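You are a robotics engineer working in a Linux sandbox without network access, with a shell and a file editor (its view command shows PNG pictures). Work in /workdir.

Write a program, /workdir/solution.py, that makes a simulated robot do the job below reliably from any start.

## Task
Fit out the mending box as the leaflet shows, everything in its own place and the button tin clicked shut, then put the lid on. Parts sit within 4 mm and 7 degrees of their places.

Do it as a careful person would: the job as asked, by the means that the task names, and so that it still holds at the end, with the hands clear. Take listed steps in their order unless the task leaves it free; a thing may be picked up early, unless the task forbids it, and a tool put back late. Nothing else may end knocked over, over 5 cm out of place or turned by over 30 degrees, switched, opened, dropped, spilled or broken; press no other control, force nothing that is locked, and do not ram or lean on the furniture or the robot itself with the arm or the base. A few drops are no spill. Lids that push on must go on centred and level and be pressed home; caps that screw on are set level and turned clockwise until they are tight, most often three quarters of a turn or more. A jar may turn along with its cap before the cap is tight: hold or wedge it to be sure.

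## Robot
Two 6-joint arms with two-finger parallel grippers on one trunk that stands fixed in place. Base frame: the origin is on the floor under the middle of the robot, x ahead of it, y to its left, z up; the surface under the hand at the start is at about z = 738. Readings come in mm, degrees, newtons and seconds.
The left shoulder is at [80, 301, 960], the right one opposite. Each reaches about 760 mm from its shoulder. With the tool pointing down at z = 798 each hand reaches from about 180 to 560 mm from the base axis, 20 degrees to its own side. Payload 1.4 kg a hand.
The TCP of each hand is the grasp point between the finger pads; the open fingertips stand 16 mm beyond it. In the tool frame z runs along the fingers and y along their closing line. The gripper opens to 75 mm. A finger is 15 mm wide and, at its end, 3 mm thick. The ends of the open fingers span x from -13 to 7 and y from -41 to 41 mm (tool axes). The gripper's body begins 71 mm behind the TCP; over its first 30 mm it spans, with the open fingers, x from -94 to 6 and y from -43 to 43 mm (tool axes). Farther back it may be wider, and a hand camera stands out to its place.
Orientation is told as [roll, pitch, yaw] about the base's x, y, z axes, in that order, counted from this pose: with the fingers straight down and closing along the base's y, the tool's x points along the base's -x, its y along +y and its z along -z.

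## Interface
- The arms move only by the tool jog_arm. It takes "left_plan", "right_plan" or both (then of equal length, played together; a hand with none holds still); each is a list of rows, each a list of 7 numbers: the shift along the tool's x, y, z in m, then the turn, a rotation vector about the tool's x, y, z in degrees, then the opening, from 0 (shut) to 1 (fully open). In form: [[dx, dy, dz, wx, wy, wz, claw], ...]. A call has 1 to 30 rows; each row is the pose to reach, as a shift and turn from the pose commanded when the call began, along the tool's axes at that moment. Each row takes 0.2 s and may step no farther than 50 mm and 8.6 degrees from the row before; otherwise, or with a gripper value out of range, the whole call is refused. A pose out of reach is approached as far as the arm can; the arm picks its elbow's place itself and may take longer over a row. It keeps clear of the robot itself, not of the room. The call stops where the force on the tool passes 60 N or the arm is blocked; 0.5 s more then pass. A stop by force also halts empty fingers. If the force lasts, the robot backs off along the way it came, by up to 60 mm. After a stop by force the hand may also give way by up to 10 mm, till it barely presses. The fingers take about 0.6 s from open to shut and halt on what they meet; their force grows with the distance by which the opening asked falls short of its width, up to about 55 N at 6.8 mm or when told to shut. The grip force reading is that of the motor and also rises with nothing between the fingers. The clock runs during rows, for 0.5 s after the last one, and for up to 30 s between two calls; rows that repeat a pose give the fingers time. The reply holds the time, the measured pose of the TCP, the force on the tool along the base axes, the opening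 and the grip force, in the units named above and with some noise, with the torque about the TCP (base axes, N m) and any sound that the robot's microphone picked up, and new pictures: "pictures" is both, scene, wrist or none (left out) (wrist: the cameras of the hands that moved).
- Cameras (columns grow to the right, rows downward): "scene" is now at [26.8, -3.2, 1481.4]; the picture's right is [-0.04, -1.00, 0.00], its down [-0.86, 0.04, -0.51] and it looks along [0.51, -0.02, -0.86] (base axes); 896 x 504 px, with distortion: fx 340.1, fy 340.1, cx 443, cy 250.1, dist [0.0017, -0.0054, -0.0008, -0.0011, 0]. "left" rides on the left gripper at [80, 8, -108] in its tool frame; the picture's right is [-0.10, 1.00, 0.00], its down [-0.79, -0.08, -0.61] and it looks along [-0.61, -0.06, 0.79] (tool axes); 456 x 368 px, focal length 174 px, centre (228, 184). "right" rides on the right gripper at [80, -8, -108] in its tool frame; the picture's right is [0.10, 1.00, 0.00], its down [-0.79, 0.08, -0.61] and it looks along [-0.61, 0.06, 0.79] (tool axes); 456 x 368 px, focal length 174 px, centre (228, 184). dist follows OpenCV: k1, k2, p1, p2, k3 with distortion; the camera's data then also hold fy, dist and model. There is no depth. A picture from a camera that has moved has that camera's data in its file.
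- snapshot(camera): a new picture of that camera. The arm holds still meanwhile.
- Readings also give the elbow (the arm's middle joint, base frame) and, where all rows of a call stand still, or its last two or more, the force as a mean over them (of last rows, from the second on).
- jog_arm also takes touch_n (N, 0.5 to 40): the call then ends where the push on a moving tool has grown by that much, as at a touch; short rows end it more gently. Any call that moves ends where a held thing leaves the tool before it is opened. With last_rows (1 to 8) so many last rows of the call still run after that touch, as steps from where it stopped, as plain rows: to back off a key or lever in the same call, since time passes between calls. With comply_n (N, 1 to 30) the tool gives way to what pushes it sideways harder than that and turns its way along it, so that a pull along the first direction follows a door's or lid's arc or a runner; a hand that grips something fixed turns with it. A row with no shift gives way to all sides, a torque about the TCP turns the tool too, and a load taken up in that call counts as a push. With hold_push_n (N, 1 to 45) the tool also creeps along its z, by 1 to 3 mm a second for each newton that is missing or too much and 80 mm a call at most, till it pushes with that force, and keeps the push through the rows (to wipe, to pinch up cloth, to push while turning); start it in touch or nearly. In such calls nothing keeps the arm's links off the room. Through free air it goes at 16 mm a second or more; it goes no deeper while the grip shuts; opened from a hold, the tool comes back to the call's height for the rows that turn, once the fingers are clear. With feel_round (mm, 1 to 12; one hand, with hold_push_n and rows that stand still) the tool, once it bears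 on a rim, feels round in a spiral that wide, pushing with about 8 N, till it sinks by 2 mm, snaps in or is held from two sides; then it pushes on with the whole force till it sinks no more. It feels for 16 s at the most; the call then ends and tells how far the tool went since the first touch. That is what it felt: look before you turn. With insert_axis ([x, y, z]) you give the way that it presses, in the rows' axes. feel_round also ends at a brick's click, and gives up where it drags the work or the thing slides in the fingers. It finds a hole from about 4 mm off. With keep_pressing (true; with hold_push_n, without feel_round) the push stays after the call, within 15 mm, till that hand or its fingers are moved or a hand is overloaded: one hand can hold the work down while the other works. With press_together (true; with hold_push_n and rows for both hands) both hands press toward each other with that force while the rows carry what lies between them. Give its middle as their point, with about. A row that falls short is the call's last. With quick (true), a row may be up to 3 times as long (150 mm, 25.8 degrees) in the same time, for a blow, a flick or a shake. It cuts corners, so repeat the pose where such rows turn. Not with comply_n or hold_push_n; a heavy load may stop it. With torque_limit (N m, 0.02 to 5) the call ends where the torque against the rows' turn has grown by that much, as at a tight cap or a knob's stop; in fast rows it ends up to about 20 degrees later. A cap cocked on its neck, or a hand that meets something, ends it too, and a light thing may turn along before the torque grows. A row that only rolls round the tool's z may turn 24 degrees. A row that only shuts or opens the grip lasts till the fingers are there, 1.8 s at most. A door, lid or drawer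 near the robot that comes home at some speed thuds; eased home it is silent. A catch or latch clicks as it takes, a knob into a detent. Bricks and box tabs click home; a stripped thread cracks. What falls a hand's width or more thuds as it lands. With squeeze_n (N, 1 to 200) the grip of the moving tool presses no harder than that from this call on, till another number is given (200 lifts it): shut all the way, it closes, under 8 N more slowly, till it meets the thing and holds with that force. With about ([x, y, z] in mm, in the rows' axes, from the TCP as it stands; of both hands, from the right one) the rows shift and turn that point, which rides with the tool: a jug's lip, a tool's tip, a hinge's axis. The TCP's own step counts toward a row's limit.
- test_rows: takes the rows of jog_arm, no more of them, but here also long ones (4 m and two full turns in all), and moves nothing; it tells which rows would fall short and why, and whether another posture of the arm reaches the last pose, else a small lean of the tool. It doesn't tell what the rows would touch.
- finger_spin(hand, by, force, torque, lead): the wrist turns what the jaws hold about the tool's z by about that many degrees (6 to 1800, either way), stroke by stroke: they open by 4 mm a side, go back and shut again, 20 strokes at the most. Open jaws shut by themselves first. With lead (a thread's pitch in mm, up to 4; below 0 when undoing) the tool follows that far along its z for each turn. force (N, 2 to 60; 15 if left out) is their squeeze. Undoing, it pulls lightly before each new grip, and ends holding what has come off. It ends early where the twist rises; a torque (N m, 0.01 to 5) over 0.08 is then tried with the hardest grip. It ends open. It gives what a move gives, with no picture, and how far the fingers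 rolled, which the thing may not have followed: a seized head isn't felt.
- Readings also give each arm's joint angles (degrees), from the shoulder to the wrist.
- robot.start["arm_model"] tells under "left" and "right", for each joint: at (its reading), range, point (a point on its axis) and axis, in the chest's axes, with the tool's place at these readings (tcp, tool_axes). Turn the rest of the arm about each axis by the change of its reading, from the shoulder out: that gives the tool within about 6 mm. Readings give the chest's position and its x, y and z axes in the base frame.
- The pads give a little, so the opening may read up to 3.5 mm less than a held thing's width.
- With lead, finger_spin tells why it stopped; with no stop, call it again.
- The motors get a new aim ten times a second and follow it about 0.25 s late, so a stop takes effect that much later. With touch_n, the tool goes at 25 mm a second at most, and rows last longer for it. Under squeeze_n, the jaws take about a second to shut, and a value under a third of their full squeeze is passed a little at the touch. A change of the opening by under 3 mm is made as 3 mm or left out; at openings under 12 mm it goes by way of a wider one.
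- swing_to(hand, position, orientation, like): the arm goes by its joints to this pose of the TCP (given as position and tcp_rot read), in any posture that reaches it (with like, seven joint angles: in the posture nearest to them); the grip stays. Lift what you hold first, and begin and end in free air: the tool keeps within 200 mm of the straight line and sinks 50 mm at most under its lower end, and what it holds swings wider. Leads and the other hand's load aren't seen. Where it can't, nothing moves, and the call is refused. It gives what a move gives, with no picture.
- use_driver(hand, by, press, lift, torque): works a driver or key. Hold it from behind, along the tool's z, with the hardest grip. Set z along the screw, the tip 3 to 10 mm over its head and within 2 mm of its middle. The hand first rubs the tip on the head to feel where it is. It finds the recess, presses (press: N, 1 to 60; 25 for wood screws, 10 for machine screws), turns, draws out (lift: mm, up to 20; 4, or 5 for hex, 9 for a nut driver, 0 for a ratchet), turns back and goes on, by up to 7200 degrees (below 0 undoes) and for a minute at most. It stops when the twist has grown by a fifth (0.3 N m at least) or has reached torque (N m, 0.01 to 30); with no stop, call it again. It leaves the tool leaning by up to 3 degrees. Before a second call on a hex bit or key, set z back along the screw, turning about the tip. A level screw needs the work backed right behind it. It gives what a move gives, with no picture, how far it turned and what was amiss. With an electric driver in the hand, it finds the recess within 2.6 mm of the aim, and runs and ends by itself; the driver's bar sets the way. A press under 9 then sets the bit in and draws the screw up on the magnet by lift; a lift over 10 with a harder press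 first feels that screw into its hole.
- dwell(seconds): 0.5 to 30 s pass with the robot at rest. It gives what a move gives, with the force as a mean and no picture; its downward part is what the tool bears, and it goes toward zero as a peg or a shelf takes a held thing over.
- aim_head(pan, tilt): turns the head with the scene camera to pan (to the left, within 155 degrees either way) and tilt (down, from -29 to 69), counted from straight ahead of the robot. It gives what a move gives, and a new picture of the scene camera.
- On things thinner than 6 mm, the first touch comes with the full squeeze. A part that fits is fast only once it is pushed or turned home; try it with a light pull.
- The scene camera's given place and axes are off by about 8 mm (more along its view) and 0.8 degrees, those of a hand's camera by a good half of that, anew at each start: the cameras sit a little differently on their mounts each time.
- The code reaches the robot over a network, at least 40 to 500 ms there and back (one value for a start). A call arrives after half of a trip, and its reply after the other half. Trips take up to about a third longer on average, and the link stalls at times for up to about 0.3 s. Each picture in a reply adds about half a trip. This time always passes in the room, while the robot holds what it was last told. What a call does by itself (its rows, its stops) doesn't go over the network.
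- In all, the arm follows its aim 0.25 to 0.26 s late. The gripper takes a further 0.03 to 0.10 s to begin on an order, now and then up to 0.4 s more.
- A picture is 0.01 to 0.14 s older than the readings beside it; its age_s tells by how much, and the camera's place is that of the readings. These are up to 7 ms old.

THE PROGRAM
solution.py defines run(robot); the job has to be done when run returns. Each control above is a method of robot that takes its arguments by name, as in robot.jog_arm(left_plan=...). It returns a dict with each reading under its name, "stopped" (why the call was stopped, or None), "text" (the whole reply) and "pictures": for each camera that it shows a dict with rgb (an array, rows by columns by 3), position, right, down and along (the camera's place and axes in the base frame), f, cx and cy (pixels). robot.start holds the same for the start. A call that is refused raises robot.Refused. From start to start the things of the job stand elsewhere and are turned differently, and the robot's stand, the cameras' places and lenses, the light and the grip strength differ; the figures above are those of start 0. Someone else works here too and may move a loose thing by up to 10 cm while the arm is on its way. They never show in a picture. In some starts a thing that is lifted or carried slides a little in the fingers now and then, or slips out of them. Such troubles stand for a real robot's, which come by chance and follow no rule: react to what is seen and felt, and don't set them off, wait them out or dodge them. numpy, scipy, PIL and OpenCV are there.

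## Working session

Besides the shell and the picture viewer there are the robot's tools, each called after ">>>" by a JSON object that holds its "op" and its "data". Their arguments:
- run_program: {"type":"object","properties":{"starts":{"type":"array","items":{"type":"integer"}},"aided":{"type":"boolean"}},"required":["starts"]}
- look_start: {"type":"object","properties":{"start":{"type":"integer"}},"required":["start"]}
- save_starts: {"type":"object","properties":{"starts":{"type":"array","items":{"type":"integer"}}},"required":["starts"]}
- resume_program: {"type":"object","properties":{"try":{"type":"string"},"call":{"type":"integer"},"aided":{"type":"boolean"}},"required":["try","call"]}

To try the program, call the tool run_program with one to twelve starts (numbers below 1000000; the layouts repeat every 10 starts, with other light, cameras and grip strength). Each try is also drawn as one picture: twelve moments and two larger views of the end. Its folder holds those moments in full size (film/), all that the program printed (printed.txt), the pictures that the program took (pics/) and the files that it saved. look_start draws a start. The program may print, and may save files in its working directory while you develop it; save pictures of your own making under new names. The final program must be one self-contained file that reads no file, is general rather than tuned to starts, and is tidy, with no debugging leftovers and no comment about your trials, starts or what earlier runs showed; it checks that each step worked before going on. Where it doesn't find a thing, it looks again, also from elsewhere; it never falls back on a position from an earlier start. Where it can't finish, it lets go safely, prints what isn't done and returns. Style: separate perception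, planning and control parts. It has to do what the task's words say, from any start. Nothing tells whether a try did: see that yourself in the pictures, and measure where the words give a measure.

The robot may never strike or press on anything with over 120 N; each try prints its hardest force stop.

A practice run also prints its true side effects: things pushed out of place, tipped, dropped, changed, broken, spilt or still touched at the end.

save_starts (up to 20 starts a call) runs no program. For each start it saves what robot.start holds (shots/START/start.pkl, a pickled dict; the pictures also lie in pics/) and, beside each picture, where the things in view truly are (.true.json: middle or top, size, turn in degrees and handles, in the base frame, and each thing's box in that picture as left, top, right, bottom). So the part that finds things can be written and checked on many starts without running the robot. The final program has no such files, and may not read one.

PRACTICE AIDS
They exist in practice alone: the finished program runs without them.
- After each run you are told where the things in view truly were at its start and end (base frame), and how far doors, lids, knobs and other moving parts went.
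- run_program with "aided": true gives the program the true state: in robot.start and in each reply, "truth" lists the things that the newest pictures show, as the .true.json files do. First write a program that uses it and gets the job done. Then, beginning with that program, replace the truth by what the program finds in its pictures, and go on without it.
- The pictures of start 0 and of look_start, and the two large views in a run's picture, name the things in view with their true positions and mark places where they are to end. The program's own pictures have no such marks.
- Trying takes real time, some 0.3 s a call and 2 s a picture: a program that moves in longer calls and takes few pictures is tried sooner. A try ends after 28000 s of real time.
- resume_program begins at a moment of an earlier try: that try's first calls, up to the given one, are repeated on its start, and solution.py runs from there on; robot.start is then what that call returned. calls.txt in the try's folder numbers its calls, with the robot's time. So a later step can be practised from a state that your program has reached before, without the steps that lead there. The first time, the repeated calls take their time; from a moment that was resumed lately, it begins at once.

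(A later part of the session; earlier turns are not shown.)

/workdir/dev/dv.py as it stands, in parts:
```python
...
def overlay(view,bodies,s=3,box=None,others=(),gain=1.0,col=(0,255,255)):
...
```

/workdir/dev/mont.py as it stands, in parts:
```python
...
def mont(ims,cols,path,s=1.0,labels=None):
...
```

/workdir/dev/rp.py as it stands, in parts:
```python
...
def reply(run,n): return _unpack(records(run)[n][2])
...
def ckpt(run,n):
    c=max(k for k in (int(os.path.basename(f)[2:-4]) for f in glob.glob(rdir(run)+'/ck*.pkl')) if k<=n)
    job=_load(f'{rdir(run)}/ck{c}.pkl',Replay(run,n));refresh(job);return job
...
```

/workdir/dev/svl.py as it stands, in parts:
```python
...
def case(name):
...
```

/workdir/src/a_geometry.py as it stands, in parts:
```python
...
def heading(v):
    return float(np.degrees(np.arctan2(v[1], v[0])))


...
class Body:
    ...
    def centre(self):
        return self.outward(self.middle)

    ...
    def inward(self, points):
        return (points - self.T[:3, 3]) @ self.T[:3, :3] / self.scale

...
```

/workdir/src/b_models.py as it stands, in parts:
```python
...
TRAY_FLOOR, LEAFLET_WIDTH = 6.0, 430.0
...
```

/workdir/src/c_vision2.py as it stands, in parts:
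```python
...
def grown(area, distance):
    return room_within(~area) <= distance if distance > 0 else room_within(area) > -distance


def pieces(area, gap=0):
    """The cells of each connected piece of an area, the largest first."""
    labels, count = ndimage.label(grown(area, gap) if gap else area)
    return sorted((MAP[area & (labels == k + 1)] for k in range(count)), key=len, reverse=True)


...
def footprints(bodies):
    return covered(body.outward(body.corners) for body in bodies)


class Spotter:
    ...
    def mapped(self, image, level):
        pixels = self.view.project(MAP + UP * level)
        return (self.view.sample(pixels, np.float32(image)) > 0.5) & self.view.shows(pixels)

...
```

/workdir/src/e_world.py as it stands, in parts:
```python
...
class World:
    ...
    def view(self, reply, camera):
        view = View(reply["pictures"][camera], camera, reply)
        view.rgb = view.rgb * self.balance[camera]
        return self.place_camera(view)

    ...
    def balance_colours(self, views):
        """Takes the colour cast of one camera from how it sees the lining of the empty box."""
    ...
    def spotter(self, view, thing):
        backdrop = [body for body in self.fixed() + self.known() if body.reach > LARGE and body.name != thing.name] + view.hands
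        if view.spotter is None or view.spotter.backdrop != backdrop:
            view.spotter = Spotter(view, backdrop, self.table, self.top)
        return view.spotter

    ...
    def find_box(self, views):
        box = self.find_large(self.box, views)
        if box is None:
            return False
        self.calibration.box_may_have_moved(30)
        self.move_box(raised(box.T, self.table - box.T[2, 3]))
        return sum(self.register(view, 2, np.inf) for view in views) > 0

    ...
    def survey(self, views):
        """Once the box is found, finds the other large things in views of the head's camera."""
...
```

```bash
cd /workdir && tail -n +311 src/e_world.py
```

```text
        body = thing.at(T)
        search(arrange, shifts, (view, body, self.fixed() + self.known(thing) + view.hands))
        return body.T

    def any_way_up(self, thing, place, radius, views):
        """The thing in each way that it can rest near a place, fitted by its edges."""
        starts = [self.slid(thing, thing.standing(way, place), views[-1], disc(radius)) for way in thing.ways_to_rest(30)]
        return [self.fitted(thing, T, views, resting(thing)) for T in starts]

    def perched(self, thing, views, area):
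        """The best match for a thing on top of each other one in an area, by its edges, since the two may be of one colour."""
        return [self.rated(best_supported(self.any_way_up(thing, (*perch.centre[:2], perch.top), 0.8 * perch.reach, views)), views)
                for perch in self.perches(thing) if length(perch.centre - views[-1].eye) < 400
                and (area & round_about([perch.centre], perch.reach)).any() and self.in_view(perch, views[-1]) > 0.5]

    def shifted(self, part, view, far):
        """The part where one view shows it, whose camera may stand so far off from where it is thought to be."""
        T, ray = self.slid(part, part.T, view, disc(far) @ view.T[:3, :3].T), unit(part.centre - view.eye)
        return best_supported(self.fitted(part, moved(T, ray * share * far), [view], SHIFTED) for share in (-0.6, -0.3, 0, 0.3, 0.6))

    def displaced(self, part, view):
        """The best match near a part's pose in one view.

        Its edges alone, or a match on the same line of sight, are enough to confirm a part that was known to be there.
        """
        near = self.rated(self.shifted(part, view, 10), [view])
        near.certainty = max(near.certainty, min(0.9 * part.certainty, near.agreement - 0.45, 0.75 * SURE))
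        far = self.spotted(part, [view], round_about([part.centre], part.reach + 20))
        if far and length(np.cross(far.centre - near.centre, unit(near.centre - view.eye))) < 7 and part.reach < TINY:
            near.certainty = max(near.certainty, far.certainty)
        return far if far and far.certainty > near.certainty else near

    def steady(self, part, views):
        """Learns how far a stretched arm stands off its reading, from where its view, the last, shows a far part at rest."""
        view = views[-1]
        if far_out(part) and self.calibration.stretch(view.camera) > 0.2 and not view.registered:
            body = self.shifted(part, view, 28)
            if body.agreement > 0.55:
                self.calibration.hand_is_off(view.camera, (part.centre - body.centre) * (1 if len(views) > 1 else UP))
                self.place_camera(view)
        return views

    def review(self, part, views):
        """Fits a loose part anew to the views that show it, and forgets its place if it is not there."""
        shares = [self.in_view(part, view) for view in views]
        views = [view for view, share in zip(views, shares) if share > 0.3]
        if not views:
            return False
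        body = self.refined(part, part.T, views)
        if body.certainty < (SURE if body.agreement < 0.65 else DOUBTFUL):
            body = best([body, self.spotted(part, views, round_about([part.centre], part.reach + 20))])
        if body.agreement < 0.6 and len(views) > 1:
            ray = unit(views[-1].eye - body.centre)
            body = best([body] + [self.refined(part, moved(body.T, ray * nearer), views) for nearer in (9, 18, 30)])
        if body.certainty < 0.8 * min(part.certainty, SURE):
            alone = self.displaced(part, views[-1])
            body = alone if alone.certainty > 1.5 * body.certainty else body
        if part.turns == ROUND and not part.reversible and self.rested(part, body.T @ part.flip, views[-1])[1] < ASKEW:
            body = best([body, self.refined(part, body.T @ part.flip, views)])
        if body.certainty > DOUBTFUL:
            self.accept(part, body)
        elif max(shares) > 0.6:
            part.forget()
        return body.certainty > DOUBTFUL

    def scrutinise(self, part, views):
        """Looks for a tiny part in each view, as one alone may mislead, and takes the pose that fits them all best."""
        area = round_about([part.centre], 50)
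        body = best([self.refined(part, part.T, views)] + [self.spotted(part, views[k:] + views[:k], area) for k in range(len(views))])
        place = (*body.centre[:2], self.ground(body.centre, part))
        body = best([body] + [self.rated(rival, views) for rival in self.any_way_up(part, place, 7, views)])
        if body.certainty > DOUBTFUL:
            self.accept(part, body)
        else:
            part.forget()

    def review_tray(self, views):
        """Fits the notions tray to close views, which place its pegs and stands better than the head's."""
        for tray in self.trays[:1]:
            body = self.fitted(tray, tray.T, views, (2.5, 2.5, 0.2, 0.03, 0.03, 0.8))
            tray.T = pose((*body.T[:2, 3], self.table), UP * heading(body.T[:3, 0])) if body.agreement > 0.5 else tray.T

    def search_for(self, parts, views, area=True):
        """Looks for parts in the last view. The strongest match counts first; those that it bears on are then looked for again."""
        def match(part):
            free = grown(self.top, 12 if part.reach < LONG else -20) & ~grown(footprints(self.furniture), 8) & (REACHES.min(0) < 780)
            body = self.spotted(part, views, area & free & ~round_about(part.examined, 22))
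            if body and all(length(body.centre - place) > 12 for place in part.examined) and body.certainty > max(part.certainty, DOUBTFUL):
                matches[part] = body

        matches, eye = {}, views[-1].eye
        for part in parts:
            match(part)
        while matches:
            part = max(matches, key=lambda found: claim(matches[found]))
            before = self.known()
            self.accept(part, matches.pop(part))
            crossed = [found for found, body in matches.items()
                       if length(np.cross(body.centre - eye, unit(part.centre - eye))) < 0.8 * (body.reach + part.reach)]
            for again in crossed + [ousted for ousted in before if ousted.T is None and ousted not in crossed]:
                matches.pop(again, None)
                match(again)

    def notch_side(self, part, views):
        """Above zero if a divider's notch shows where its pose has it, below zero if it shows at the other end."""
        evidence = 0.0
        for view in views:
            face = 2.1 * np.sign(part.inward(view.eye)[1])
            spots = np.array([[[(end * part.notch + x, face, z) for x in np.arange(-8, 8.1)] for z in np.arange(13, 20.1)]
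                              for end in (1, -1)])
            points = part.outward(spots.reshape(-1, 3))
            rows = view.sees(points, self.fixed() + self.known(part) + view.hands, 1).reshape(spots.shape[:3]).all((0, 2))
            if rows.sum() > 2:
                strips = np.log(view.sample(view.project(points)[None]).reshape(spots.shape)[:, rows] + 20)
                profile = np.median(strips - strips[:, :, [0, 1, -2, -1]].mean(2, keepdims=True), 1)
                evidence -= np.diff(np.linalg.norm(profile, axis=-1)[:, 4:-4].max(1))[0]
        return evidence

    def in_hand(self, part, tool, views):
        """The held part fitted to the views, or None if they do not show it between the fingers.

        The smaller the part, the more plainly they have to show it before it counts as having slipped.
        """
        def better(body, starts, spreads, doubt=0.03):
            rival = max((self.fitted(part, T, views, spreads, tool[:3, :3]) for T in starts), key=lambda b: b.agreement)
            return rival if rival.agreement > max(body.agreement, 0.33) + doubt + 3.6 / part.reach else body

        ray = unit(part.centre - views[-1].eye)
        body = self.fitted(part, part.T, views, HELD, tool[:3, :3])
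        body = better(body, [moved(part.T, ray * far) for far in (-4, 4)], HELD)
        body = better(body, [body.T], SLIPPED)
        if part.swivels:
            pinch, level = carry(body.T, part.pinches[0][0]), body.T[:3, :3].T
            starts = [moved(body.T, turn=turn, about=pinch) for turn in np.vstack([0 * UP, 9 * ring(6), 20 * ring(10)]) @ level]
            body = best_supported(self.fitted(part, T, views, SWIVELLED, tool[:3, :3]) for T in starts)
        if body.agreement < 0.6:
            slips = [moved(part.T, turn=tool[:3, 1] * angle, about=carry(tool, (0, 0, 8))) for angle in
                     np.array([-1, -0.6, -0.35, -0.15, 0.15, 0.35, 0.6, 1]) * min(2400 / part.reach, 70)]
            slips += [moved(part.T, way * far) for way in (-UP, tool[:3, 0], -tool[:3, 0]) for far in (6, 13)]
            body = better(body, slips, SLIPPED, 0.08)
        return body if body.agreement > 0.35 else None

    def seen_through(self, body, views):
        """The share of the edges that a body in the box would hide and that the views show all the same."""
        shown, scenery = [np.zeros(6)], self.fixed() + self.known(body)
        behind = [self.box] + [part for part in self.neighbours(body) if length(part.centre - body.centre) < body.reach]
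        for view, thing in itertools.product(views, behind):
            outline = Outline(view, thing, scenery + view.hands)
            if len(outline):
                outline.match(2)
                sides = view.rays(np.vstack([outline.pixels + 1.5 * side * outline.normals for side in (-1, 1)]))
                points = thing.outward(outline.points)
                covered = (trace([body], view.eye, sides)[0].reshape(2, -1) < np.linalg.norm(points - view.eye, axis=1)).all(0)
                shown.append(outline.confirmed()[covered])
        return np.concatenate(shown).mean()

    def check_seat(self, part, views):
        """Notes and returns whether the views show the part in its place."""
        seat = self.seat(part)
        home, astray = self.fitted(part, seat, views, SEATED), self.fitted(part, part.T, views, LOOSE)
        body = astray if astray.agreement > home.agreement + 0.12 else home
        shown = body.agreement > max(self.seen_through(body, views) + 0.15, 0.25)
        part.T, part.seated = body.T if shown else part.T, shown and self.at_seat(body)
        return part.seated

    # ---- the table as a whole

    def mapped(self, views, feature, height=0):
        """The cells of the table's map in which any of the views shows a feature."""
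        spotters = [self.spotter(view, self.box) for view in views]
        return np.any([spotter.mapped(getattr(spotter, feature), self.table + height) for spotter in spotters], 0)

    def find_top(self, views):
        """Maps the table's top from views of the head's camera."""
        bare, taken = grown(grown(self.mapped(views, "bare"), -9), 9), footprints(self.large())
        values = np.select([taken, bare, self.mapped(views, "vivid"), self.mapped(views, "clear")], [2, 1, 0.1, -0.25], -0.01)
        self.top = best_rectangle(values, self.box.centre)
        for view in views:
            view.spotter = None

    def find_large(self, thing, views):
        return best(self.spotted(thing, [view], grown(self.top, -60)) for view in views)

    def find_box(self, views):
        box = self.find_large(self.box, views)
        if box is None:
            return False
        self.calibration.box_may_have_moved(30)
        self.move_box(raised(box.T, self.table - box.T[2, 3]))
        return sum(self.register(view, 2, np.inf) for view in views) > 0

    def find_box_again(self, views):
        """Looks whether the box has been moved farther than the hands' cameras can follow."""
        self.calibration.box_may_have_moved(3)
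        if not any([self.register(view, 1, least=0.5) for view in views]):
            box = self.find_large(self.box, views)
            if box and box.agreement > 0.35:
                self.calibration.box_may_have_moved(10)
                T = max((box.T, box.T @ spin(180)), key=lambda T: T[:3, 0] @ self.box.T[:3, 0])
                self.move_box(raised(T, self.table - T[2, 3]))
                for view in views:
                    self.register(view, 2)

    def survey(self, views):
        """Once the box is found, finds the other large things in views of the head's camera."""
        self.steps = leaflet_steps(self.box.scale)
        self.parts, self.trays, self.furniture = sum(self.steps, []), [], []
        lid = self.find_large(self.parts[-1], [self.place_camera(view) for view in views])
        if lid:
            self.parts[-1].T, self.parts[-1].certainty = lid.T, DOUBTFUL
        self.find_notions_tray(views)
        self.find_top(views)
        self.find_plain_tray(views)
        self.find_furniture(views)

    def find_notions_tray(self, views):
        tray = Thing("notions tray", notions_tray_solids(), self.box.scale)
        tray.grain = 8.0
        tray = self.find_large(tray, views)
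        if tray is None:
            return
        self.trays = [tray]
        fittings = Thing(tray.name, tray.solids[5:], tray.scale)
        tray.T = max((tray.T, tray.T @ spin(180)), key=lambda T: self.fitted(fittings, T, views, resting(fittings)).agreement)
        tray.T = self.fitted(tray, tray.T, views, resting(tray)).T

    def find_plain_tray(self, views):
        """The other tray is known by having the colour of the first."""
        alike = self.mapped(views, "like_tray", TRAY_FLOOR) & grown(self.top, -10) & ~grown(footprints(self.trays + [self.box]), 15)
        for cells in pieces(grown(alike, -5), 45)[:1]:
            middle, size, angle = cv2.minAreaRect(np.float32(cells[:, :2]))
            if min(size) > 150:
                self.trays.append(Body("tray", tray_solids(np.add(size, 10) / 2), pose((*middle, self.table), UP * angle)))

    def find_furniture(self, views):
        """What is large and not yet known is the leaflet or the basket, whichever fits better, or else some other heap."""
        hidden = covered(views[0].on_level(views[0].project(body.outward(body.corners)), self.table) for body in self.large())
        bare = grown(grown(self.mapped(views, "bare"), -13), 13)
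        unknown = grown(self.top & self.mapped(views, "clear") & ~bare & ~grown(hidden, 6), -20)
        for cells in pieces(grown(unknown, -30), 30):
            area = grown(grown(covered([cells]), 45) & unknown, 20)
            guesses = [self.leaflet_behind(MAP[area]), *self.baskets_behind(MAP[area])]
            found = best(self.sized(guess, views[::step]) for guess in guesses for step in (1, -1))
            self.furniture.append(found or Body("heap", heap_solids(corners_of(MAP[area])), pose(UP * self.table)))

    def leaflet_behind(self, cells):
        """A leaflet that would hide these cells: it stands on their longest side that faces the robot."""
        corners = corners_of(cells)
        inward = np.cross(UP, np.roll(corners, -1, 0) - corners)
        T = spin(heading(inward[inward[:, 0].argmax()]))
        xs, ys, _ = (cells @ T[:3, :3]).T
        foot = ys[xs < xs.min() + 25]
        return Body("leaflet", leaflet_solids(), T @ pose((xs.min(), (foot.min() + foot.max()) / 2, self.table)))

    def baskets_behind(self, cells):
        """Baskets that would hide these cells: they stand, one way or the other, in their nearest corner."""
        basket, corners = Body("basket", basket_solids()), cv2.boxPoints(cv2.minAreaRect(np.float32(cells[:, :2])))
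        corners = np.c_[np.roll(corners, -np.linalg.norm(corners, axis=1).argmin(), 0), np.full(4, self.table)]
        sides = unit(corners[1::2] - corners[0])
        return [basket.at(pose(corners[0] + basket.corners.max(0)[:2] @ axes, UP * heading(axes[0]))) for axes in (sides, sides[::-1])]

    def sized(self, guess, views):
        """A large body fitted in place and size from a rough guess, or None if the views do not bear it out."""
        body = guess.at(guess.T)

        def arrange(x):
            body.T, body.scale = T @ pose((8 * x[0], 8 * x[1], 0), (0, lean * x[2], 2 * x[3])), scale + 0.03 * x[4]

        sights, lean = [(view, body, self.fixed() + view.hands) for view in views], 2 * (body.paint == "paper")
        for reach in (8, 5):
            T, scale = body.T, body.scale
            search(arrange, grid((0.6 * reach, 0.75), (reach, 0.75), (0, 1), (reach, 1), (reach / 2, 0.66)), sights[0])
        T, scale = body.T, body.scale
        body.merit = agreement(fit(arrange, 5, lambda: sights, (6, 4, 2))[2], 4)
        return body if abs(body.scale - 1) < 0.25 and body.merit > 0.3 else None
```

```bash
cd /workdir && cat dev/lg.sh; ls runs/032_start34 | head -30; X="path|register|viewpoint|lower" W=170 dev/lg.sh 032_start34 0 110 | head -120
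```

```text
#!/bin/bash
# lg.sh run from to [j] : compact log
awk -v a=${2:-0} -v b=${3:-99999} '($1+0>=a && $1+0<=b)' /workdir/runs/$1*/log.txt | grep -vE "${4:+^$}${4:- \. (jog|aim)|viewpoint|> (advance|find|hover|take|bring|insert|check|recover)|register .* surprise [12]?[0-9]\.}" | sed -E 's/ +/ /g; s/\[ /\[/g; s/ \]/\]/g; s/\. / /g; s/\.\]/]/g; s/ \[[0-4]\.[0-9]s\]//; s/^ ?([0-9]+) [0-9]+s/\1/; s/ scale [0-9.]+//; s/(width [0-9]+)\.[0-9]+/\1/' | sed -E "s/own-only \[[^]]*\]//" | grep -vE "${X:-^$}" | cut -c1-${W:-200}
calls.txt
ck106.pkl
ck173.pkl
ck220.pkl
ck279.pkl
ck332.pkl
ck397.pkl
ck45.pkl
ck451.pkl
film
film.png
log.txt
ov
pics
printed.txt
rec.pkl
solution.py
7 survey [('box', [385.0, 185.0, 779.0]), ('platform', [-74.0, 0.0, 1045.0]), ('notions tray', [298.0, 486.0, 768.0]), ('tray', [405.0, -123.0, 756.0]), ('leaflet', [664.
45 survey [('box', [387.0, 184.0, 779.0]), ('platform', [-74.0, 0.0, 1045.0]), ('notions tray', [301.0, 486.0, 767.0]), ('leaflet', [667.0, 335.0, 894.0]), ('basket', [48
45 search_for LonDiv:0 ShoDiv1:11!61 ShoDiv2:11!61 WhiRee:54 YelRee:49 RedRee:52 GreRee:51 BluRee:33 BlaRee:46!8 GreCas:0 PurCas:41 GolThi:43 SilThi:121!146 ButTin:22 Pin
45 search_for LonDiv:0 ShoDiv1:11!61 ShoDiv2:11!61 GreCas:0 ButTin:25 BoxLid:14!13 [10.4s]
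45 ATTEMPT long divider 0 real 386 cpu 109
52 search_for LonDiv:0 ShoDiv1:11!61 ShoDiv2:11!61 GreCas:0 BoxLid:14!13 [10.3s]
52 search_for LonDiv:0 ShoDiv1:11!61 ShoDiv2:11!61 GreCas:0 BoxLid:14!12 [10.2s]
54 search_for LonDiv:0 ShoDiv1:11!61 ShoDiv2:11!61 GreCas:0 BoxLid:14!12 [9.5s]
56 search_for LonDiv:0 ShoDiv1:11!61 ShoDiv2:11!61 GreCas:16 BoxLid:14!12 [10.6s]
58 search_for LonDiv:0 ShoDiv1:11!61 ShoDiv2:11!61 GreCas:17 BoxLid:14!12 [8.1s]
60 search_for LonDiv:0 ShoDiv1:11!61 ShoDiv2:11!61 GreCas:17 BoxLid:14!12 [9.5s]
63 search_for LonDiv:0 ShoDiv1:28!16 ShoDiv2:23!54 GreCas:17 BoxLid:14!12 [12.3s]
65 search_for LonDiv:0 ShoDiv2:23!54 GreCas:17 BoxLid:14!12
67 search_for LonDiv:17!71 ShoDiv2:23!54 GreCas:17 BoxLid:14!12 [5.6s]
70 review long divider True [497.4 -57 771.6] tilt 0 cert 0.12 terr [91.4 16 -4.4]
72 review long divider False None
74 search_for LonDiv:0 ShoDiv2:23!54 GreCas:17 BoxLid:14!12
77 search_for LonDiv:0 ShoDiv2:23!54 GreCas:17 BoxLid:14!12 [5.0s]
79 search_for LonDiv:0 ShoDiv2:23!54 GreCas:17 BoxLid:14!12
81 search_for LonDiv:0 ShoDiv2:23!54 GreCas:17 BoxLid:14!12
87 search_for LonDiv:0 ShoDiv2:23!54 GreCas:17 BoxLid:14!12 [6.5s]
91 search_for LonDiv:0 ShoDiv2:23!54 GreCas:17 BoxLid:14!12
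94 search_for LonDiv:0 ShoDiv2:23!54 GreCas:17 BoxLid:14!12 [5.5s]
97 search_for LonDiv:0 ShoDiv2:23!54 GreCas:17 BoxLid:14!12 [6.8s]
99 search_for LonDiv:0 ShoDiv2:23!54 GreCas:17 BoxLid:14!12 [5.8s]
106 search_for LonDiv:0 ShoDiv2:23!54 GreCas:17 BoxLid:14!12 [6.3s]
106 search_for LonDiv:0 ShoDiv2:23!54 GreCas:17 BoxLid:14!12 [6.5s]
106 MISHAP find it was not found
106 ATTEMPT long divider 1.0 real 846 cpu 251
110 search_for LonDiv:11!43 ShoDiv2:23!54 GreCas:17 BoxLid:14!12 [6.2s]
```

```bash
cd /workdir && grep survey runs/032_start34/log.txt | cut -c1-700; cat dev/pic.py; ls runs/032_start34/pics | head -50
```

```text
   7    21s  survey [('box', [385.0, 185.0, 779.0]), ('platform', [-74.0, 0.0, 1045.0]), ('notions tray', [298.0, 486.0, 768.0]), ('tray', [405.0, -123.0, 756.0]), ('leaflet', [664.0, 336.0, 895.0]), ('basket', [479.0, 850.0, 797.0]), ('box lid', [430.0, -196.0, 785.0])] [22.0s]
  45   154s  survey [('box', [387.0, 184.0, 779.0]), ('platform', [-74.0, 0.0, 1045.0]), ('notions tray', [301.0, 486.0, 767.0]), ('leaflet', [667.0, 335.0, 894.0]), ('basket', [483.0, 850.0, 796.0]), ('leaflet', [286.0, 9.0, 885.0]), ('box lid', [431.0, -198.0, 784.0])] [27.4s]
"python dev/pic.py run cols scale n[:cam] ..."
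exec(open('/workdir/dev/rp.py').read())
ims,L=[],[]
for a in sys.argv[4:]:
    n,*c=a.split(':')
    for k,p in reply(sys.argv[1],int(n))['pictures'].items():
        if not c or k[0]==c[0]: ims.append(np.uint8(np.clip(p['rgb']*1.2,0,255)));L.append(f'{n} {k}')
mont(ims,int(sys.argv[2]),'/workdir/v/m.png',float(sys.argv[3]),L)
000_left.json
000_left.png
000_right.json
000_right.png
000_scene.json
000_scene.png
008_scene.json
008_scene.png
009_scene.json
009_scene.png
015_right.json
015_right.png
017_right.json
017_right.png
020_right.json
020_right.png
024_right.json
024_right.png
027_right.json
027_right.png
031_right.json
031_right.png
036_right.json
036_right.png
043_left.json
043_left.png
047_left.json
047_left.png
049_left.json
049_left.png
052_left.json
052_left.png
056_left.json
056_left.png
058_left.json
058_left.png
061_left.json
061_left.png
069_scene.json
069_scene.png
070_scene.json
070_scene.png
073_left.json
073_left.png
076_left.json
076_left.png
079_left.json
079_left.png
081_left.json
081_left.png
```

```bash
cd /workdir && python dev/pic.py 032_start34 1 1.5 6 7 && cat dev/rp.py
```

```text
"exec this: replay helpers.  job=replay('006_start5',ck=None,until=N)"
exec(open('/workdir/dev/dv.py').read())
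STOP_AT=RESUME=None;MAXBAD=99
exec(compile(open('/workdir/dev/wrap.py').read(),'/workdir/dev/wrap.py','exec'))
D.pics=False;D.log=sys.stdout
def rdir(run): return sorted(glob.glob(f'/workdir/runs/{run}*'),key=len)[0]
@functools.lru_cache(2)
def records(run):
    R={};f=open(rdir(run)+'/rec.pkl','rb')
    try:
        while True: r=pickle.load(f);R[r[0]]=r[1:]
    except Exception: return R
def reply(run,n): return _unpack(records(run)[n][2])
class End(BaseException): pass
class Replay:
    Refused=ValueError
    def __init__(s,run,until): s.run,s.until,s.start=run,until,reply(run,0)
    def __getattr__(s,name):
        def call(**kw):
            if D.n>=s.until or D.n+1 not in records(s.run): raise End
            n0,k0,o=records(s.run)[D.n+1]
            if n0!=name or set(k0)!=set(kw): LOG('DIVERGED',n0,list(k0),name,list(kw));raise End
            o=_unpack(o);_seen(name,kw,o);return o
        return call
def ckpt(run,n):
    c=max(k for k in (int(os.path.basename(f)[2:-4]) for f in glob.glob(rdir(run)+'/ck*.pkl')) if k<=n)
    job=_load(f'{rdir(run)}/ck{c}.pkl',Replay(run,n));refresh(job);return job
def replay(run,until,fresh=False):
    try:
        if fresh: D.n=0;job=Job(Replay(run,until));job.get_bearings()
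        else: job=ckpt(run,until-1)
        job.fit_out()
    except End: pass
    return job
def forward(job,run,upto):
    "advance the calibration through recorded calls without replaying decisions; returns {n:[views]}"
    V={};w=job.world
    for n in range(D.n+1,upto+1):
        o=reply(run,n);D.n=n;job.arms.reply=o
        for t in o.get('truth') or []: D.truth[t['name']]=[u for u in o['truth'] if u['name']==t['name']];D.fresh[t['name']]=n
        for c in SIDES: w.calibration.travelled(c,tool_read(o,c))
        for c in o['pictures']:
            v=w.view(o,c);V.setdefault(n,[]).append(v)
            if c!='scene' and w.overlooks_box(v): w.register(v)
    return V
```

View /workdir/v/m.png

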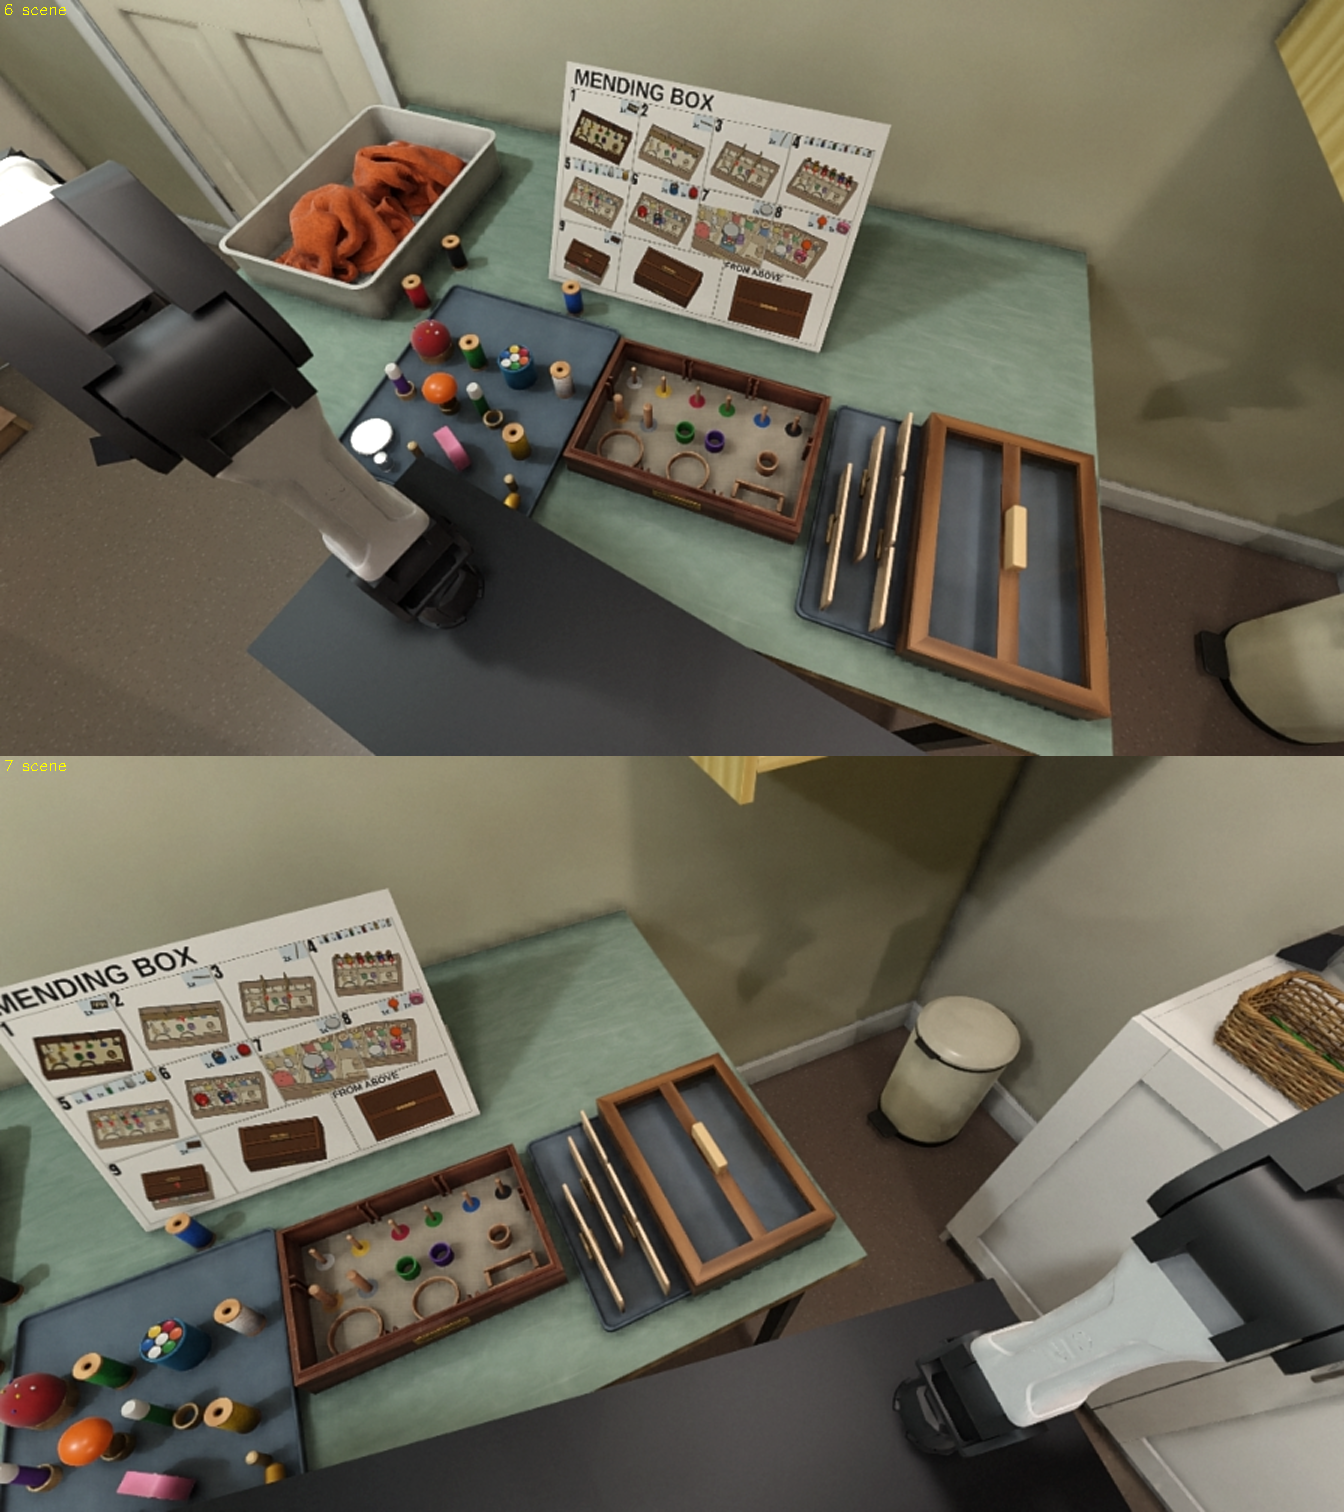

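```bash
cd /workdir && cat dev/sv.py; grep -n "like_tray" -B12 -A12 src/c_vision2.py | head -90
```

```text
"survey benchmark: python dev/sv.py case..."
exec(open('/workdir/dev/svl.py').read())
ims=[]
for run in sys.argv[1:]:
    w,V,tr=case(run)
    ok=w.find_box(V);w.balance_colours(V);w.survey(V)
    c=corners_of(MAP[w.top]);f=lambda b:f"{b.name[:2]} {b.centre[0]:.0f},{b.centre[1]:.0f}"+(f" s{b.scale:.2f} a{b.merit:.2f}" if b.name[:2] in('le','ba') else '')
    print(run[-7:],f"agr {V[0].agreement:.2f} yaw {(heading(w.box.T[:3,0])-tr['mending box']['yaw']+180)%360-180:.0f} err",[round(length(b.centre-tr[_tn(b.name)]['centre'])) for b in [w.box]+w.known()],'top',sorted(np.int32(cv2.minAreaRect(np.float32(c[:,:2]))[1]).tolist()),'|'.join(map(f,w.trays+sorted(w.furniture,key=lambda b:b.name))),flush=True)
    for v in V[:int(os.environ.get('N',0))]:
        im=overlay(v,w.trays+w.furniture+w.known(),1,gain=1.3)
        sp=w.spotter(v,w.box);im[sp.bare]=im[sp.bare]*[.6,1,.6]
        P=np.vstack([np.linspace(a,b,30) for a,b in zip(c,np.roll(c,1,0))])+UP*w.table
        for p in v.project(P): cv2.circle(im,tuple(np.int32(p).tolist()),1,(255,0,0),-1)
        ims.append(im)
if ims: mont(ims,int(os.environ.get('C',2)),'/workdir/v/m.png',float(os.environ.get('S',.9)))
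133-            bright = colours[..., 2] > np.median(samples[:, 2]) + 0.33
134-            misfits[paint] = (off * off).sum(-1) + 2 * bright
135-            bare = (grounds == paint) & (misfits[paint] < 2)
136-            for _ in range(2):
137-                weight, total = blurred(bare, 10) + 1e-4, blurred(bare * (colours[..., 2] - usual[2]), 10)
138-                brighter = colours[..., 2] - usual[2] - total / weight
139-                bare &= np.abs(brighter) < 0.3
140-            light, cover = light + total, cover + weight
141-            gap = np.dstack([off, np.maximum(brighter, 0) / 0.14, np.minimum(brighter, 0) / 0.55])
142-            strange = np.minimum(strange, np.where(weight > 0.01, unlike(gap), UNLIKE))
143-        if view.camera == "scene":
144-            self.bare = self.clear & expanse(colours[..., :2], hues["table"])
145:            self.like_tray = misfits["tray"] < np.minimum(misfits["table"], 2)
146-        light = np.clip(blurred(light, 12) / blurred(cover, 12), -0.8, 0.4)
147-        self.lit = np.float32(view.rgb * np.exp(-0.8 * light)[..., None])
148-        built = np.where(np.isin(grounds, ("table", "tray")), UNLIKE, unlike_paint(tint(self.lit), tint(expected).reshape(*shape, 3)))
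149-        built[(grounds == "table") & ~over_top] = 1.0
150-        built[grounds == "paper"] *= 0.75
151-        built[~self.clear] = 0
152-        self.strange = np.float32(np.minimum(strange, ndimage.minimum_filter(built, 3)))
153-        self.screen = np.float32(np.where(np.isin(grounds, ("paper", "basket")), depth.reshape(shape), 1e4))
154-
155-    def mapped(self, image, level):
156-        pixels = self.view.project(MAP + UP * level)
157-        return (self.view.sample(pixels, np.float32(image)) > 0.5) & self.view.shows(pixels)
```

```bash
cd /workdir && sed -n 60,133p src/c_vision2.py; cat > /tmp/t1.py <<'E'
exec(open('/workdir/dev/rp.py').read())
run='032_start34'
job=ckpt(run,45);w=job.world
V=[w.view(reply(run,n),'scene') for n in (6,7)]
w.furniture=[]
ims=[]
for v in V:
    im=overlay(v,w.trays+[w.parts[-1]],1,gain=1.3)
    sp=w.spotter(v,w.box);im[sp.bare]=im[sp.bare]*[.6,1,.6];im[sp.like_tray]=im[sp.like_tray]*[1,.3,1]
    ims.append(im)
alike = w.mapped(V, "like_tray", TRAY_FLOOR) & grown(w.top, -10) & ~grown(footprints(w.trays + [w.box]), 15)
for cells in pieces(grown(alike, -5), 45): print(len(cells),cv2.minAreaRect(np.float32(cells[:, :2])))
mont(ims,1,'/workdir/v/m.png',1.2)
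E
python /tmp/t1.py
```

```text
def room_within(area):
    """How far each cell of an area of the map lies from its border."""
    return np.minimum(cv2.distanceTransform(np.uint8(area), cv2.DIST_L2, 5), 1e4) * CELL


def grown(area, distance):
    return room_within(~area) <= distance if distance > 0 else room_within(area) > -distance


def pieces(area, gap=0):
    """The cells of each connected piece of an area, the largest first."""
    labels, count = ndimage.label(grown(area, gap) if gap else area)
    return sorted((MAP[area & (labels == k + 1)] for k in range(count)), key=len, reverse=True)


def corners_of(cells):
    """The corners of the convex outline of some cells, anticlockwise."""
    corners = cv2.approxPolyDP(cv2.convexHull(np.float32(cells[:, :2])), CELL, True)[:, 0]
    return np.c_[corners, np.zeros(len(corners))]


def best_rectangle(values, seed):
    """The cells of the rectangle round a point over which the values of the map's cells add up to the most."""
    def span(steps, weights):
        sums, zero = np.cumsum(np.bincount(steps.ravel() - steps.min(), weights.ravel())), -steps.min()
        return (steps > sums[:zero].argmin() - zero) & (steps <= sums[zero:].argmax())

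    def at_angle(angle):
        xs, ys, _ = np.moveaxis(np.int32(((MAP - seed) @ spin(angle)[:3, :3] / CELL).round()), -1, 0)
        wide = span(ys, values * span(xs, values))
        return wide & span(xs, values * wide)

    return max(map(at_angle, np.arange(-45, 45, 0.75)), key=lambda cells: values[cells].sum())


def covered(outlines):
    """The cells of the map that lie within any of some convex outlines."""
    cells = np.zeros(MAP.shape[:2], np.uint8)
    for corners in outlines:
        cv2.fillConvexPoly(cells, cv2.convexHull(np.int32(((corners - MAP[0, 0])[:, :2] / CELL).round())), 1)
    return cells > 0


def round_about(places, radius):
    return covered(place + radius * ring(16) for place in places)


def footprints(bodies):
    return covered(body.outward(body.corners) for body in bodies)


class Spotter:
    """Finds things in one view by their colours, where the backdrop does not explain the picture."""

    def __init__(self, view, backdrop, level, top):
        self.view, self.backdrop = view, backdrop
        shape = view.rgb.shape[:2]
        depth, expected, owner = trace(backdrop, view.eye, view.rays(pixel_grid(*view.size)).reshape(-1, 3))
        grounds = np.array([body.solids[0].paint for body in backdrop] + ["table"])[owner].reshape(shape)
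        colours = chroma(blurred(view.rgb, 0.7))
        strange, light, cover = np.full(shape, UNLIKE), np.zeros(shape), np.full(shape, 1e-3)
        spots = view.on_level(pixel_grid(*view.size), level)[..., :2]
        over_top = view.sample((spots - MAP[0, 0, :2]) / CELL, np.float32(top)) > 0.5
        misfits, hues = {paint: np.full(shape, np.inf) for paint in ("table", "tray")}, {"table": 1.0}
        self.clear, self.vivid = grounds != "hand", np.linalg.norm(colours[..., :2], axis=-1) > 0.2
        for paint in misfits:
            usual, samples = chroma(np.float32(PAINT[paint])), colours[(grounds == paint) & over_top][::7]
            if len(samples) < 50:
                continue
            hues[paint] = commonest(samples[:, :2], usual[:2])
            off = (colours[..., :2] - hues[paint]) / 0.02
            bright = colours[..., 2] > np.median(samples[:, 2]) + 0.33
483 ((443.0615234375, -219.892333984375), (248.031982421875, 116.4732894897461), 15.255120277404785)
248 ((494.0, -4.0), (72.0, 100.0), 90.0)
116 ((270.03619384765625, -49.70134735107422), (128.80642700195312, 61.83469772338867), 64.65382385253906)
6 ((769.709228515625, 301.0385437011719), (13.945208549499512, 77.35232543945312), 60.64224624633789)
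```

View /workdir/v/m.png

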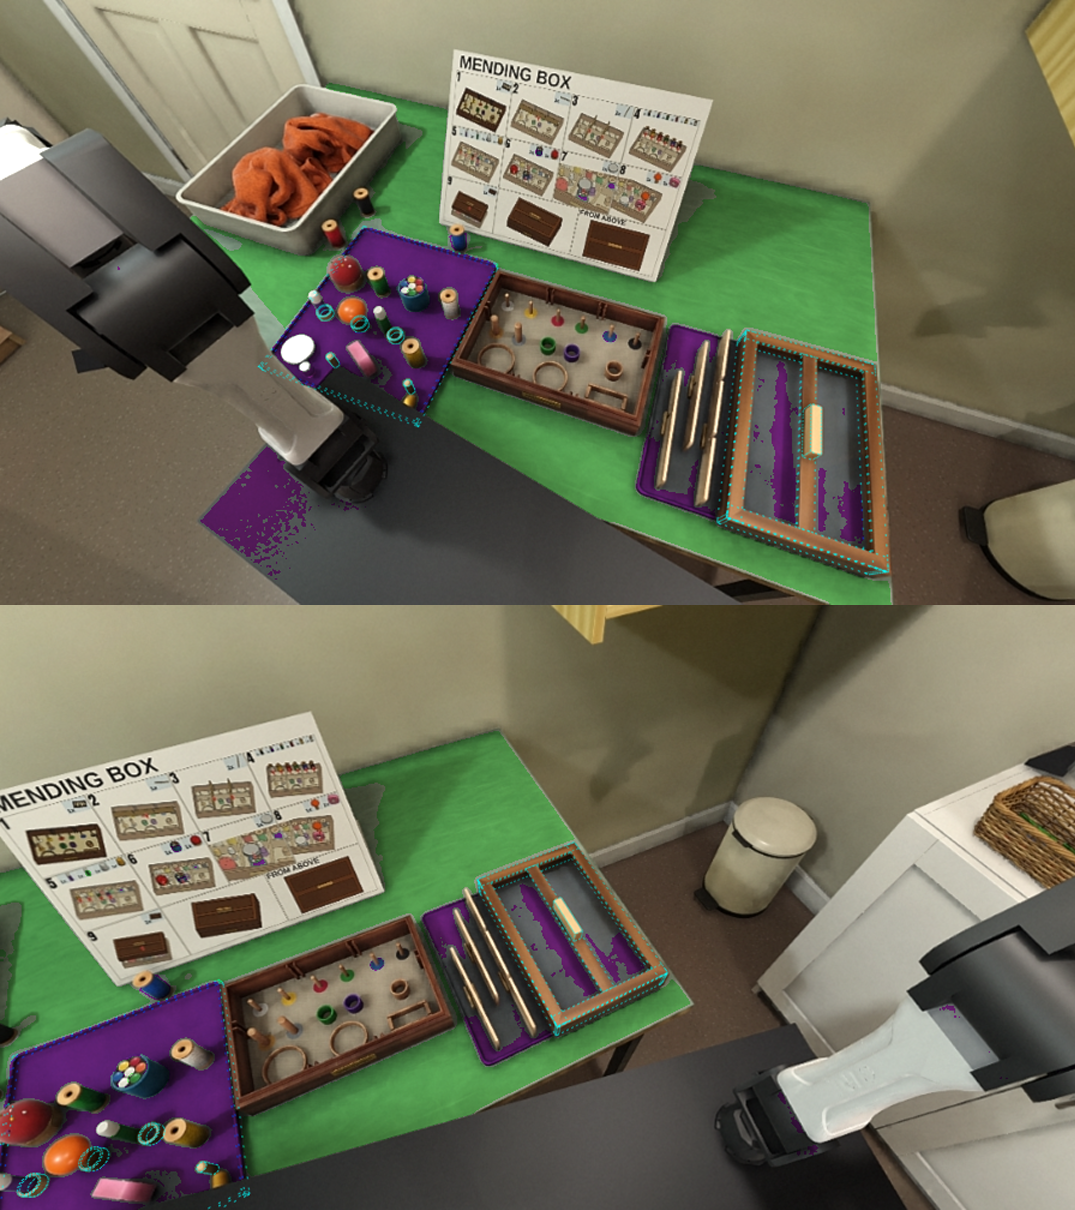

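```bash
cd /workdir && cat dev/svl.py; python - <<'E'
import json,glob
for s in list(range(12))+[34]:
    f=glob.glob(f'shots/{s}/pics/*scene.true.json')[0]
    T=json.load(open(f))
    T=T if isinstance(T,list) else T.get('things',T)
    if s==0: print([t['name'] for t in T])
    print(s,[(t['name'],t.get('middle') or t.get('top'),t['size'],t.get('turn')) for t in T if 'tray' in t['name'] or 'board' in t['name'] or t['name']=='box lid'])
E
grep -n "def tray_solids" -A28 src/b_models.py
```

```text
exec(open('/workdir/dev/rp.py').read())
import json
D.log=open('/dev/null','w')
def case(name):
    "sN = start picture, oN = 004 overview, else run"
    if name[0]=='s': st=pickle.load(open(f'/workdir/shots/{name[1:]}/start.pkl','rb'));O=[st];k=int(name[1:])
    elif name[0]=='o':
        k=int(name[1:]);st=pickle.load(open(f'/workdir/shots/{k}/start.pkl','rb'));O=[o for o in getlog(k) if list(o.get('pictures') or {})==['scene']][:2]
    else:
        R=records(name);st=reply(name,0);O=[reply(name,n) for n in sorted(R) if R[n][0]=='aim_head'][:2];k=int(name.split('start')[1])
    w=World(st);tr=json.load(open(f'/workdir/shots/{k%10}/pics/000_scene.true.json'))['things']
    return w,[w.view(o,'scene') for o in O],{t['name']:t for t in tr}
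['mending box', 'long divider', 'short divider', 'short divider', 'mending box lid', 'white thread reel', 'yellow thread reel', 'red thread reel', 'green thread reel', 'blue thread reel', 'black thread reel', 'gold thimble', 'silver thimble', 'green needle case', 'purple needle case', 'pin cushion']
0 []
1 []
2 []
3 []
4 []
5 []
6 []
7 []
8 []
9 []
10 []
11 []
34 []
172:def tray_solids(half):
173-    inner = np.subtract(half, 3)
174-    return [block(*np.outer(inner, (-1, 1)), (0, TRAY_FLOOR), "tray")] + frame_solids(inner, half, (0, 12.5), "tray")
175-
176-
177-def notions_tray_solids():
178-    stands = [Round((TRAY_FLOOR, 17.4), radius, "oak", radius - 2.4, (-36.6, y)) for y, radius in ((97.5, 12.2), (30, 13.2), (-37.4, 12.2))]
179-    return tray_solids((159, 139)) + stands + [Round((TRAY_FLOOR, 34.5), 5.5, "beech", at=(-113, y)) for y in (30, -104.7)]
180-
181-
182-def basket_solids():
183-    corners = np.array([(x, y, 0) for x in (-1, 1) for y in (-1, 1)])
184-    tub = Hull(np.vstack([corners * (174, 114, 0), corners * (183, 123, 0) + UP * 85]), "basket")
185-    return [tub] + frame_solids((177, 117), (185, 125), (84, 87), "cap")
186-
187-
188-def heap_solids(outline):
189-    out = unit(outline - outline.mean(0))
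190-    return [Hull(np.vstack([outline - 20 * out, outline + UP * 110]), "basket")]
191-
192-
193-def leaflet_solids():
194-    tent = [(x, y, z) for x, z in ((0, 0), (0.365, 0.63), (0.3, 0)) for y in (-0.5, 0.5)]
195-    foot = np.multiply([(0.25, 0.48), (-0.5, 0.5), (0, 0.002)], LEAFLET_WIDTH)
196-    return [Hull(np.multiply(tent, LEAFLET_WIDTH), "paper"), block(*foot, "paper")]
197-
198-
199-def lathe(profile, paint):
200-    return [Round((low[0], high[0]), (low[1], high[1]), paint) for low, high in zip(profile, profile[1:])]
```

```bash
cd /workdir && ls runs | grep -E "^0(2[5-9]|3)" | tr '\n' ' '; cat > /tmp/t2.py <<'E'
exec(open('/workdir/dev/svl.py').read())
for run in sys.argv[1:]:
    try: w,V,tr=case(run)
    except Exception as e: print(run,e);continue
    if len(V)<2: continue
    ok=w.find_box(V);w.balance_colours(V);w.survey(V)
    for v in V: v.spotter=None
    pickle.dump((w,V),open(f'/tmp/sv_{run}.pkl','wb'))
    t=w.trays[1] if len(w.trays)>1 else None
    lid=w.parts[-1]
    print(run,'scale %.2f'%w.box.scale,t and (np.round(np.ptp(t.corners,axis=0)[:2]/w.box.scale),np.round(t.centre[:2]),'lid in tray',np.round(t.inward(lid.centre)[:2]),round((heading(t.T[:3,0])-heading(lid.T[:3,0]))%180)),[(b.name,np.round(b.centre[:2]),round(b.scale,2),round(getattr(b,'merit',0),2)) for b in w.furniture],flush=True)
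E
(python /tmp/t2.py 032_start30 032_start31 032_start33 032_start34 032_start35 > /tmp/o1 2>&1 &  python /tmp/t2.py 032_start26 032_start28 032_start37 032_start38 032_start39 > /tmp/o2 2>&1; wait); cat /tmp/o1 /tmp/o2
```

```text
025_start11 026_start11 027_start11 028_start10 028_start11 028_start12 028_start13 028_start14 028_start15 028_start16 028_start17 028_start18 028_start19 029_start12 030_start10 030_start12 030_start14 030_start15 030_start16 030_start17 030_start18 030_start19 030_start21 030_start23 031_start14 031_start16 031_start17 031_start20 031_start21 031_start25 031_start28 031_start29 031_start32 031_start33 032_start26 032_start28 032_start30 032_start31 032_start33 032_start34 032_start35 032_start37 032_start38 032_start39 032_start30 scale 0.97 (array([294., 327.]), array([ 471., -278.]), 'lid in tray', array([-49.,  -0.]), 90) [('basket', array([757., 687.]), np.float64(1.01), 0.74), ('leaflet', array([831., 164.]), np.float64(0.91), 0.84)]
032_start31 scale 0.99 (array([266., 311.]), array([ 486., -261.]), 'lid in tray', array([-47.,  -2.]), 90) [('leaflet', array([784., 117.]), np.float64(1.02), 0.85), ('basket', array([782., 678.]), np.float64(1.01), 0.68)]
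032_start33 scale 1.00 (array([283., 324.]), array([ 330., -292.]), 'lid in tray', array([-54.,  -3.]), 90) [('leaflet', array([700., -62.]), np.float64(1.0), 0.91), ('basket', array([807., 588.]), np.float64(1.0), 0.8)]
032_start34 scale 1.04 (array([253., 308.]), array([ 405., -123.]), 'lid in tray', array([ -2., -77.]), 10) [('leaflet', array([664., 336.]), np.float64(1.03), 0.87), ('basket', array([479., 850.]), np.float64(1.07), 0.7)]
032_start35 scale 1.03 (array([269., 303.]), array([ 368., -412.]), 'lid in tray', array([-51.,  -3.]), 90) [('leaflet', array([ 789., -200.]), np.float64(0.9), 0.91), ('basket', array([838., 477.]), np.float64(1.03), 0.7)]
032_start26 scale 0.96 (array([325., 365.]), array([ 393., -332.]), 'lid in tray', array([-51.,   0.]), 90) [('leaflet', array([ 777., -112.]), np.float64(1.05), 0.85), ('basket', array([804., 581.]), np.float64(1.02), 0.67)]
032_start28 scale 0.96 (array([300., 337.]), array([ 343., -239.]), 'lid in tray', array([-61.,  -3.]), 90) [('leaflet', array([741., -28.]), np.float64(0.99), 0.94), ('basket', array([790., 638.]), np.float64(1.03), 0.65)]
032_start37 scale 0.96 (array([330., 370.]), array([ 394., -272.]), 'lid in tray', array([-52.,  -0.]), 90) [('leaflet', array([788.,  41.]), np.float64(1.04), 0.84), ('basket', array([864., 628.]), np.float64(1.08), 0.68)]
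032_start38 scale 0.97 (array([301., 336.]), array([ 351., -237.]), 'lid in tray', array([-63.,  -0.]), 90) [('leaflet', array([751., -18.]), np.float64(1.0), 0.91), ('basket', array([792., 656.]), np.float64(1.04), 0.74)]
032_start39 scale 1.03 (array([330., 283.]), array([ 567., -200.]), 'lid in tray', array([  1., -42.]), 180) [('basket', array([646., 781.]), np.float64(1.07), 0.62), ('leaflet', array([826., 234.]), np.float64(0.87), 0.84)]
```

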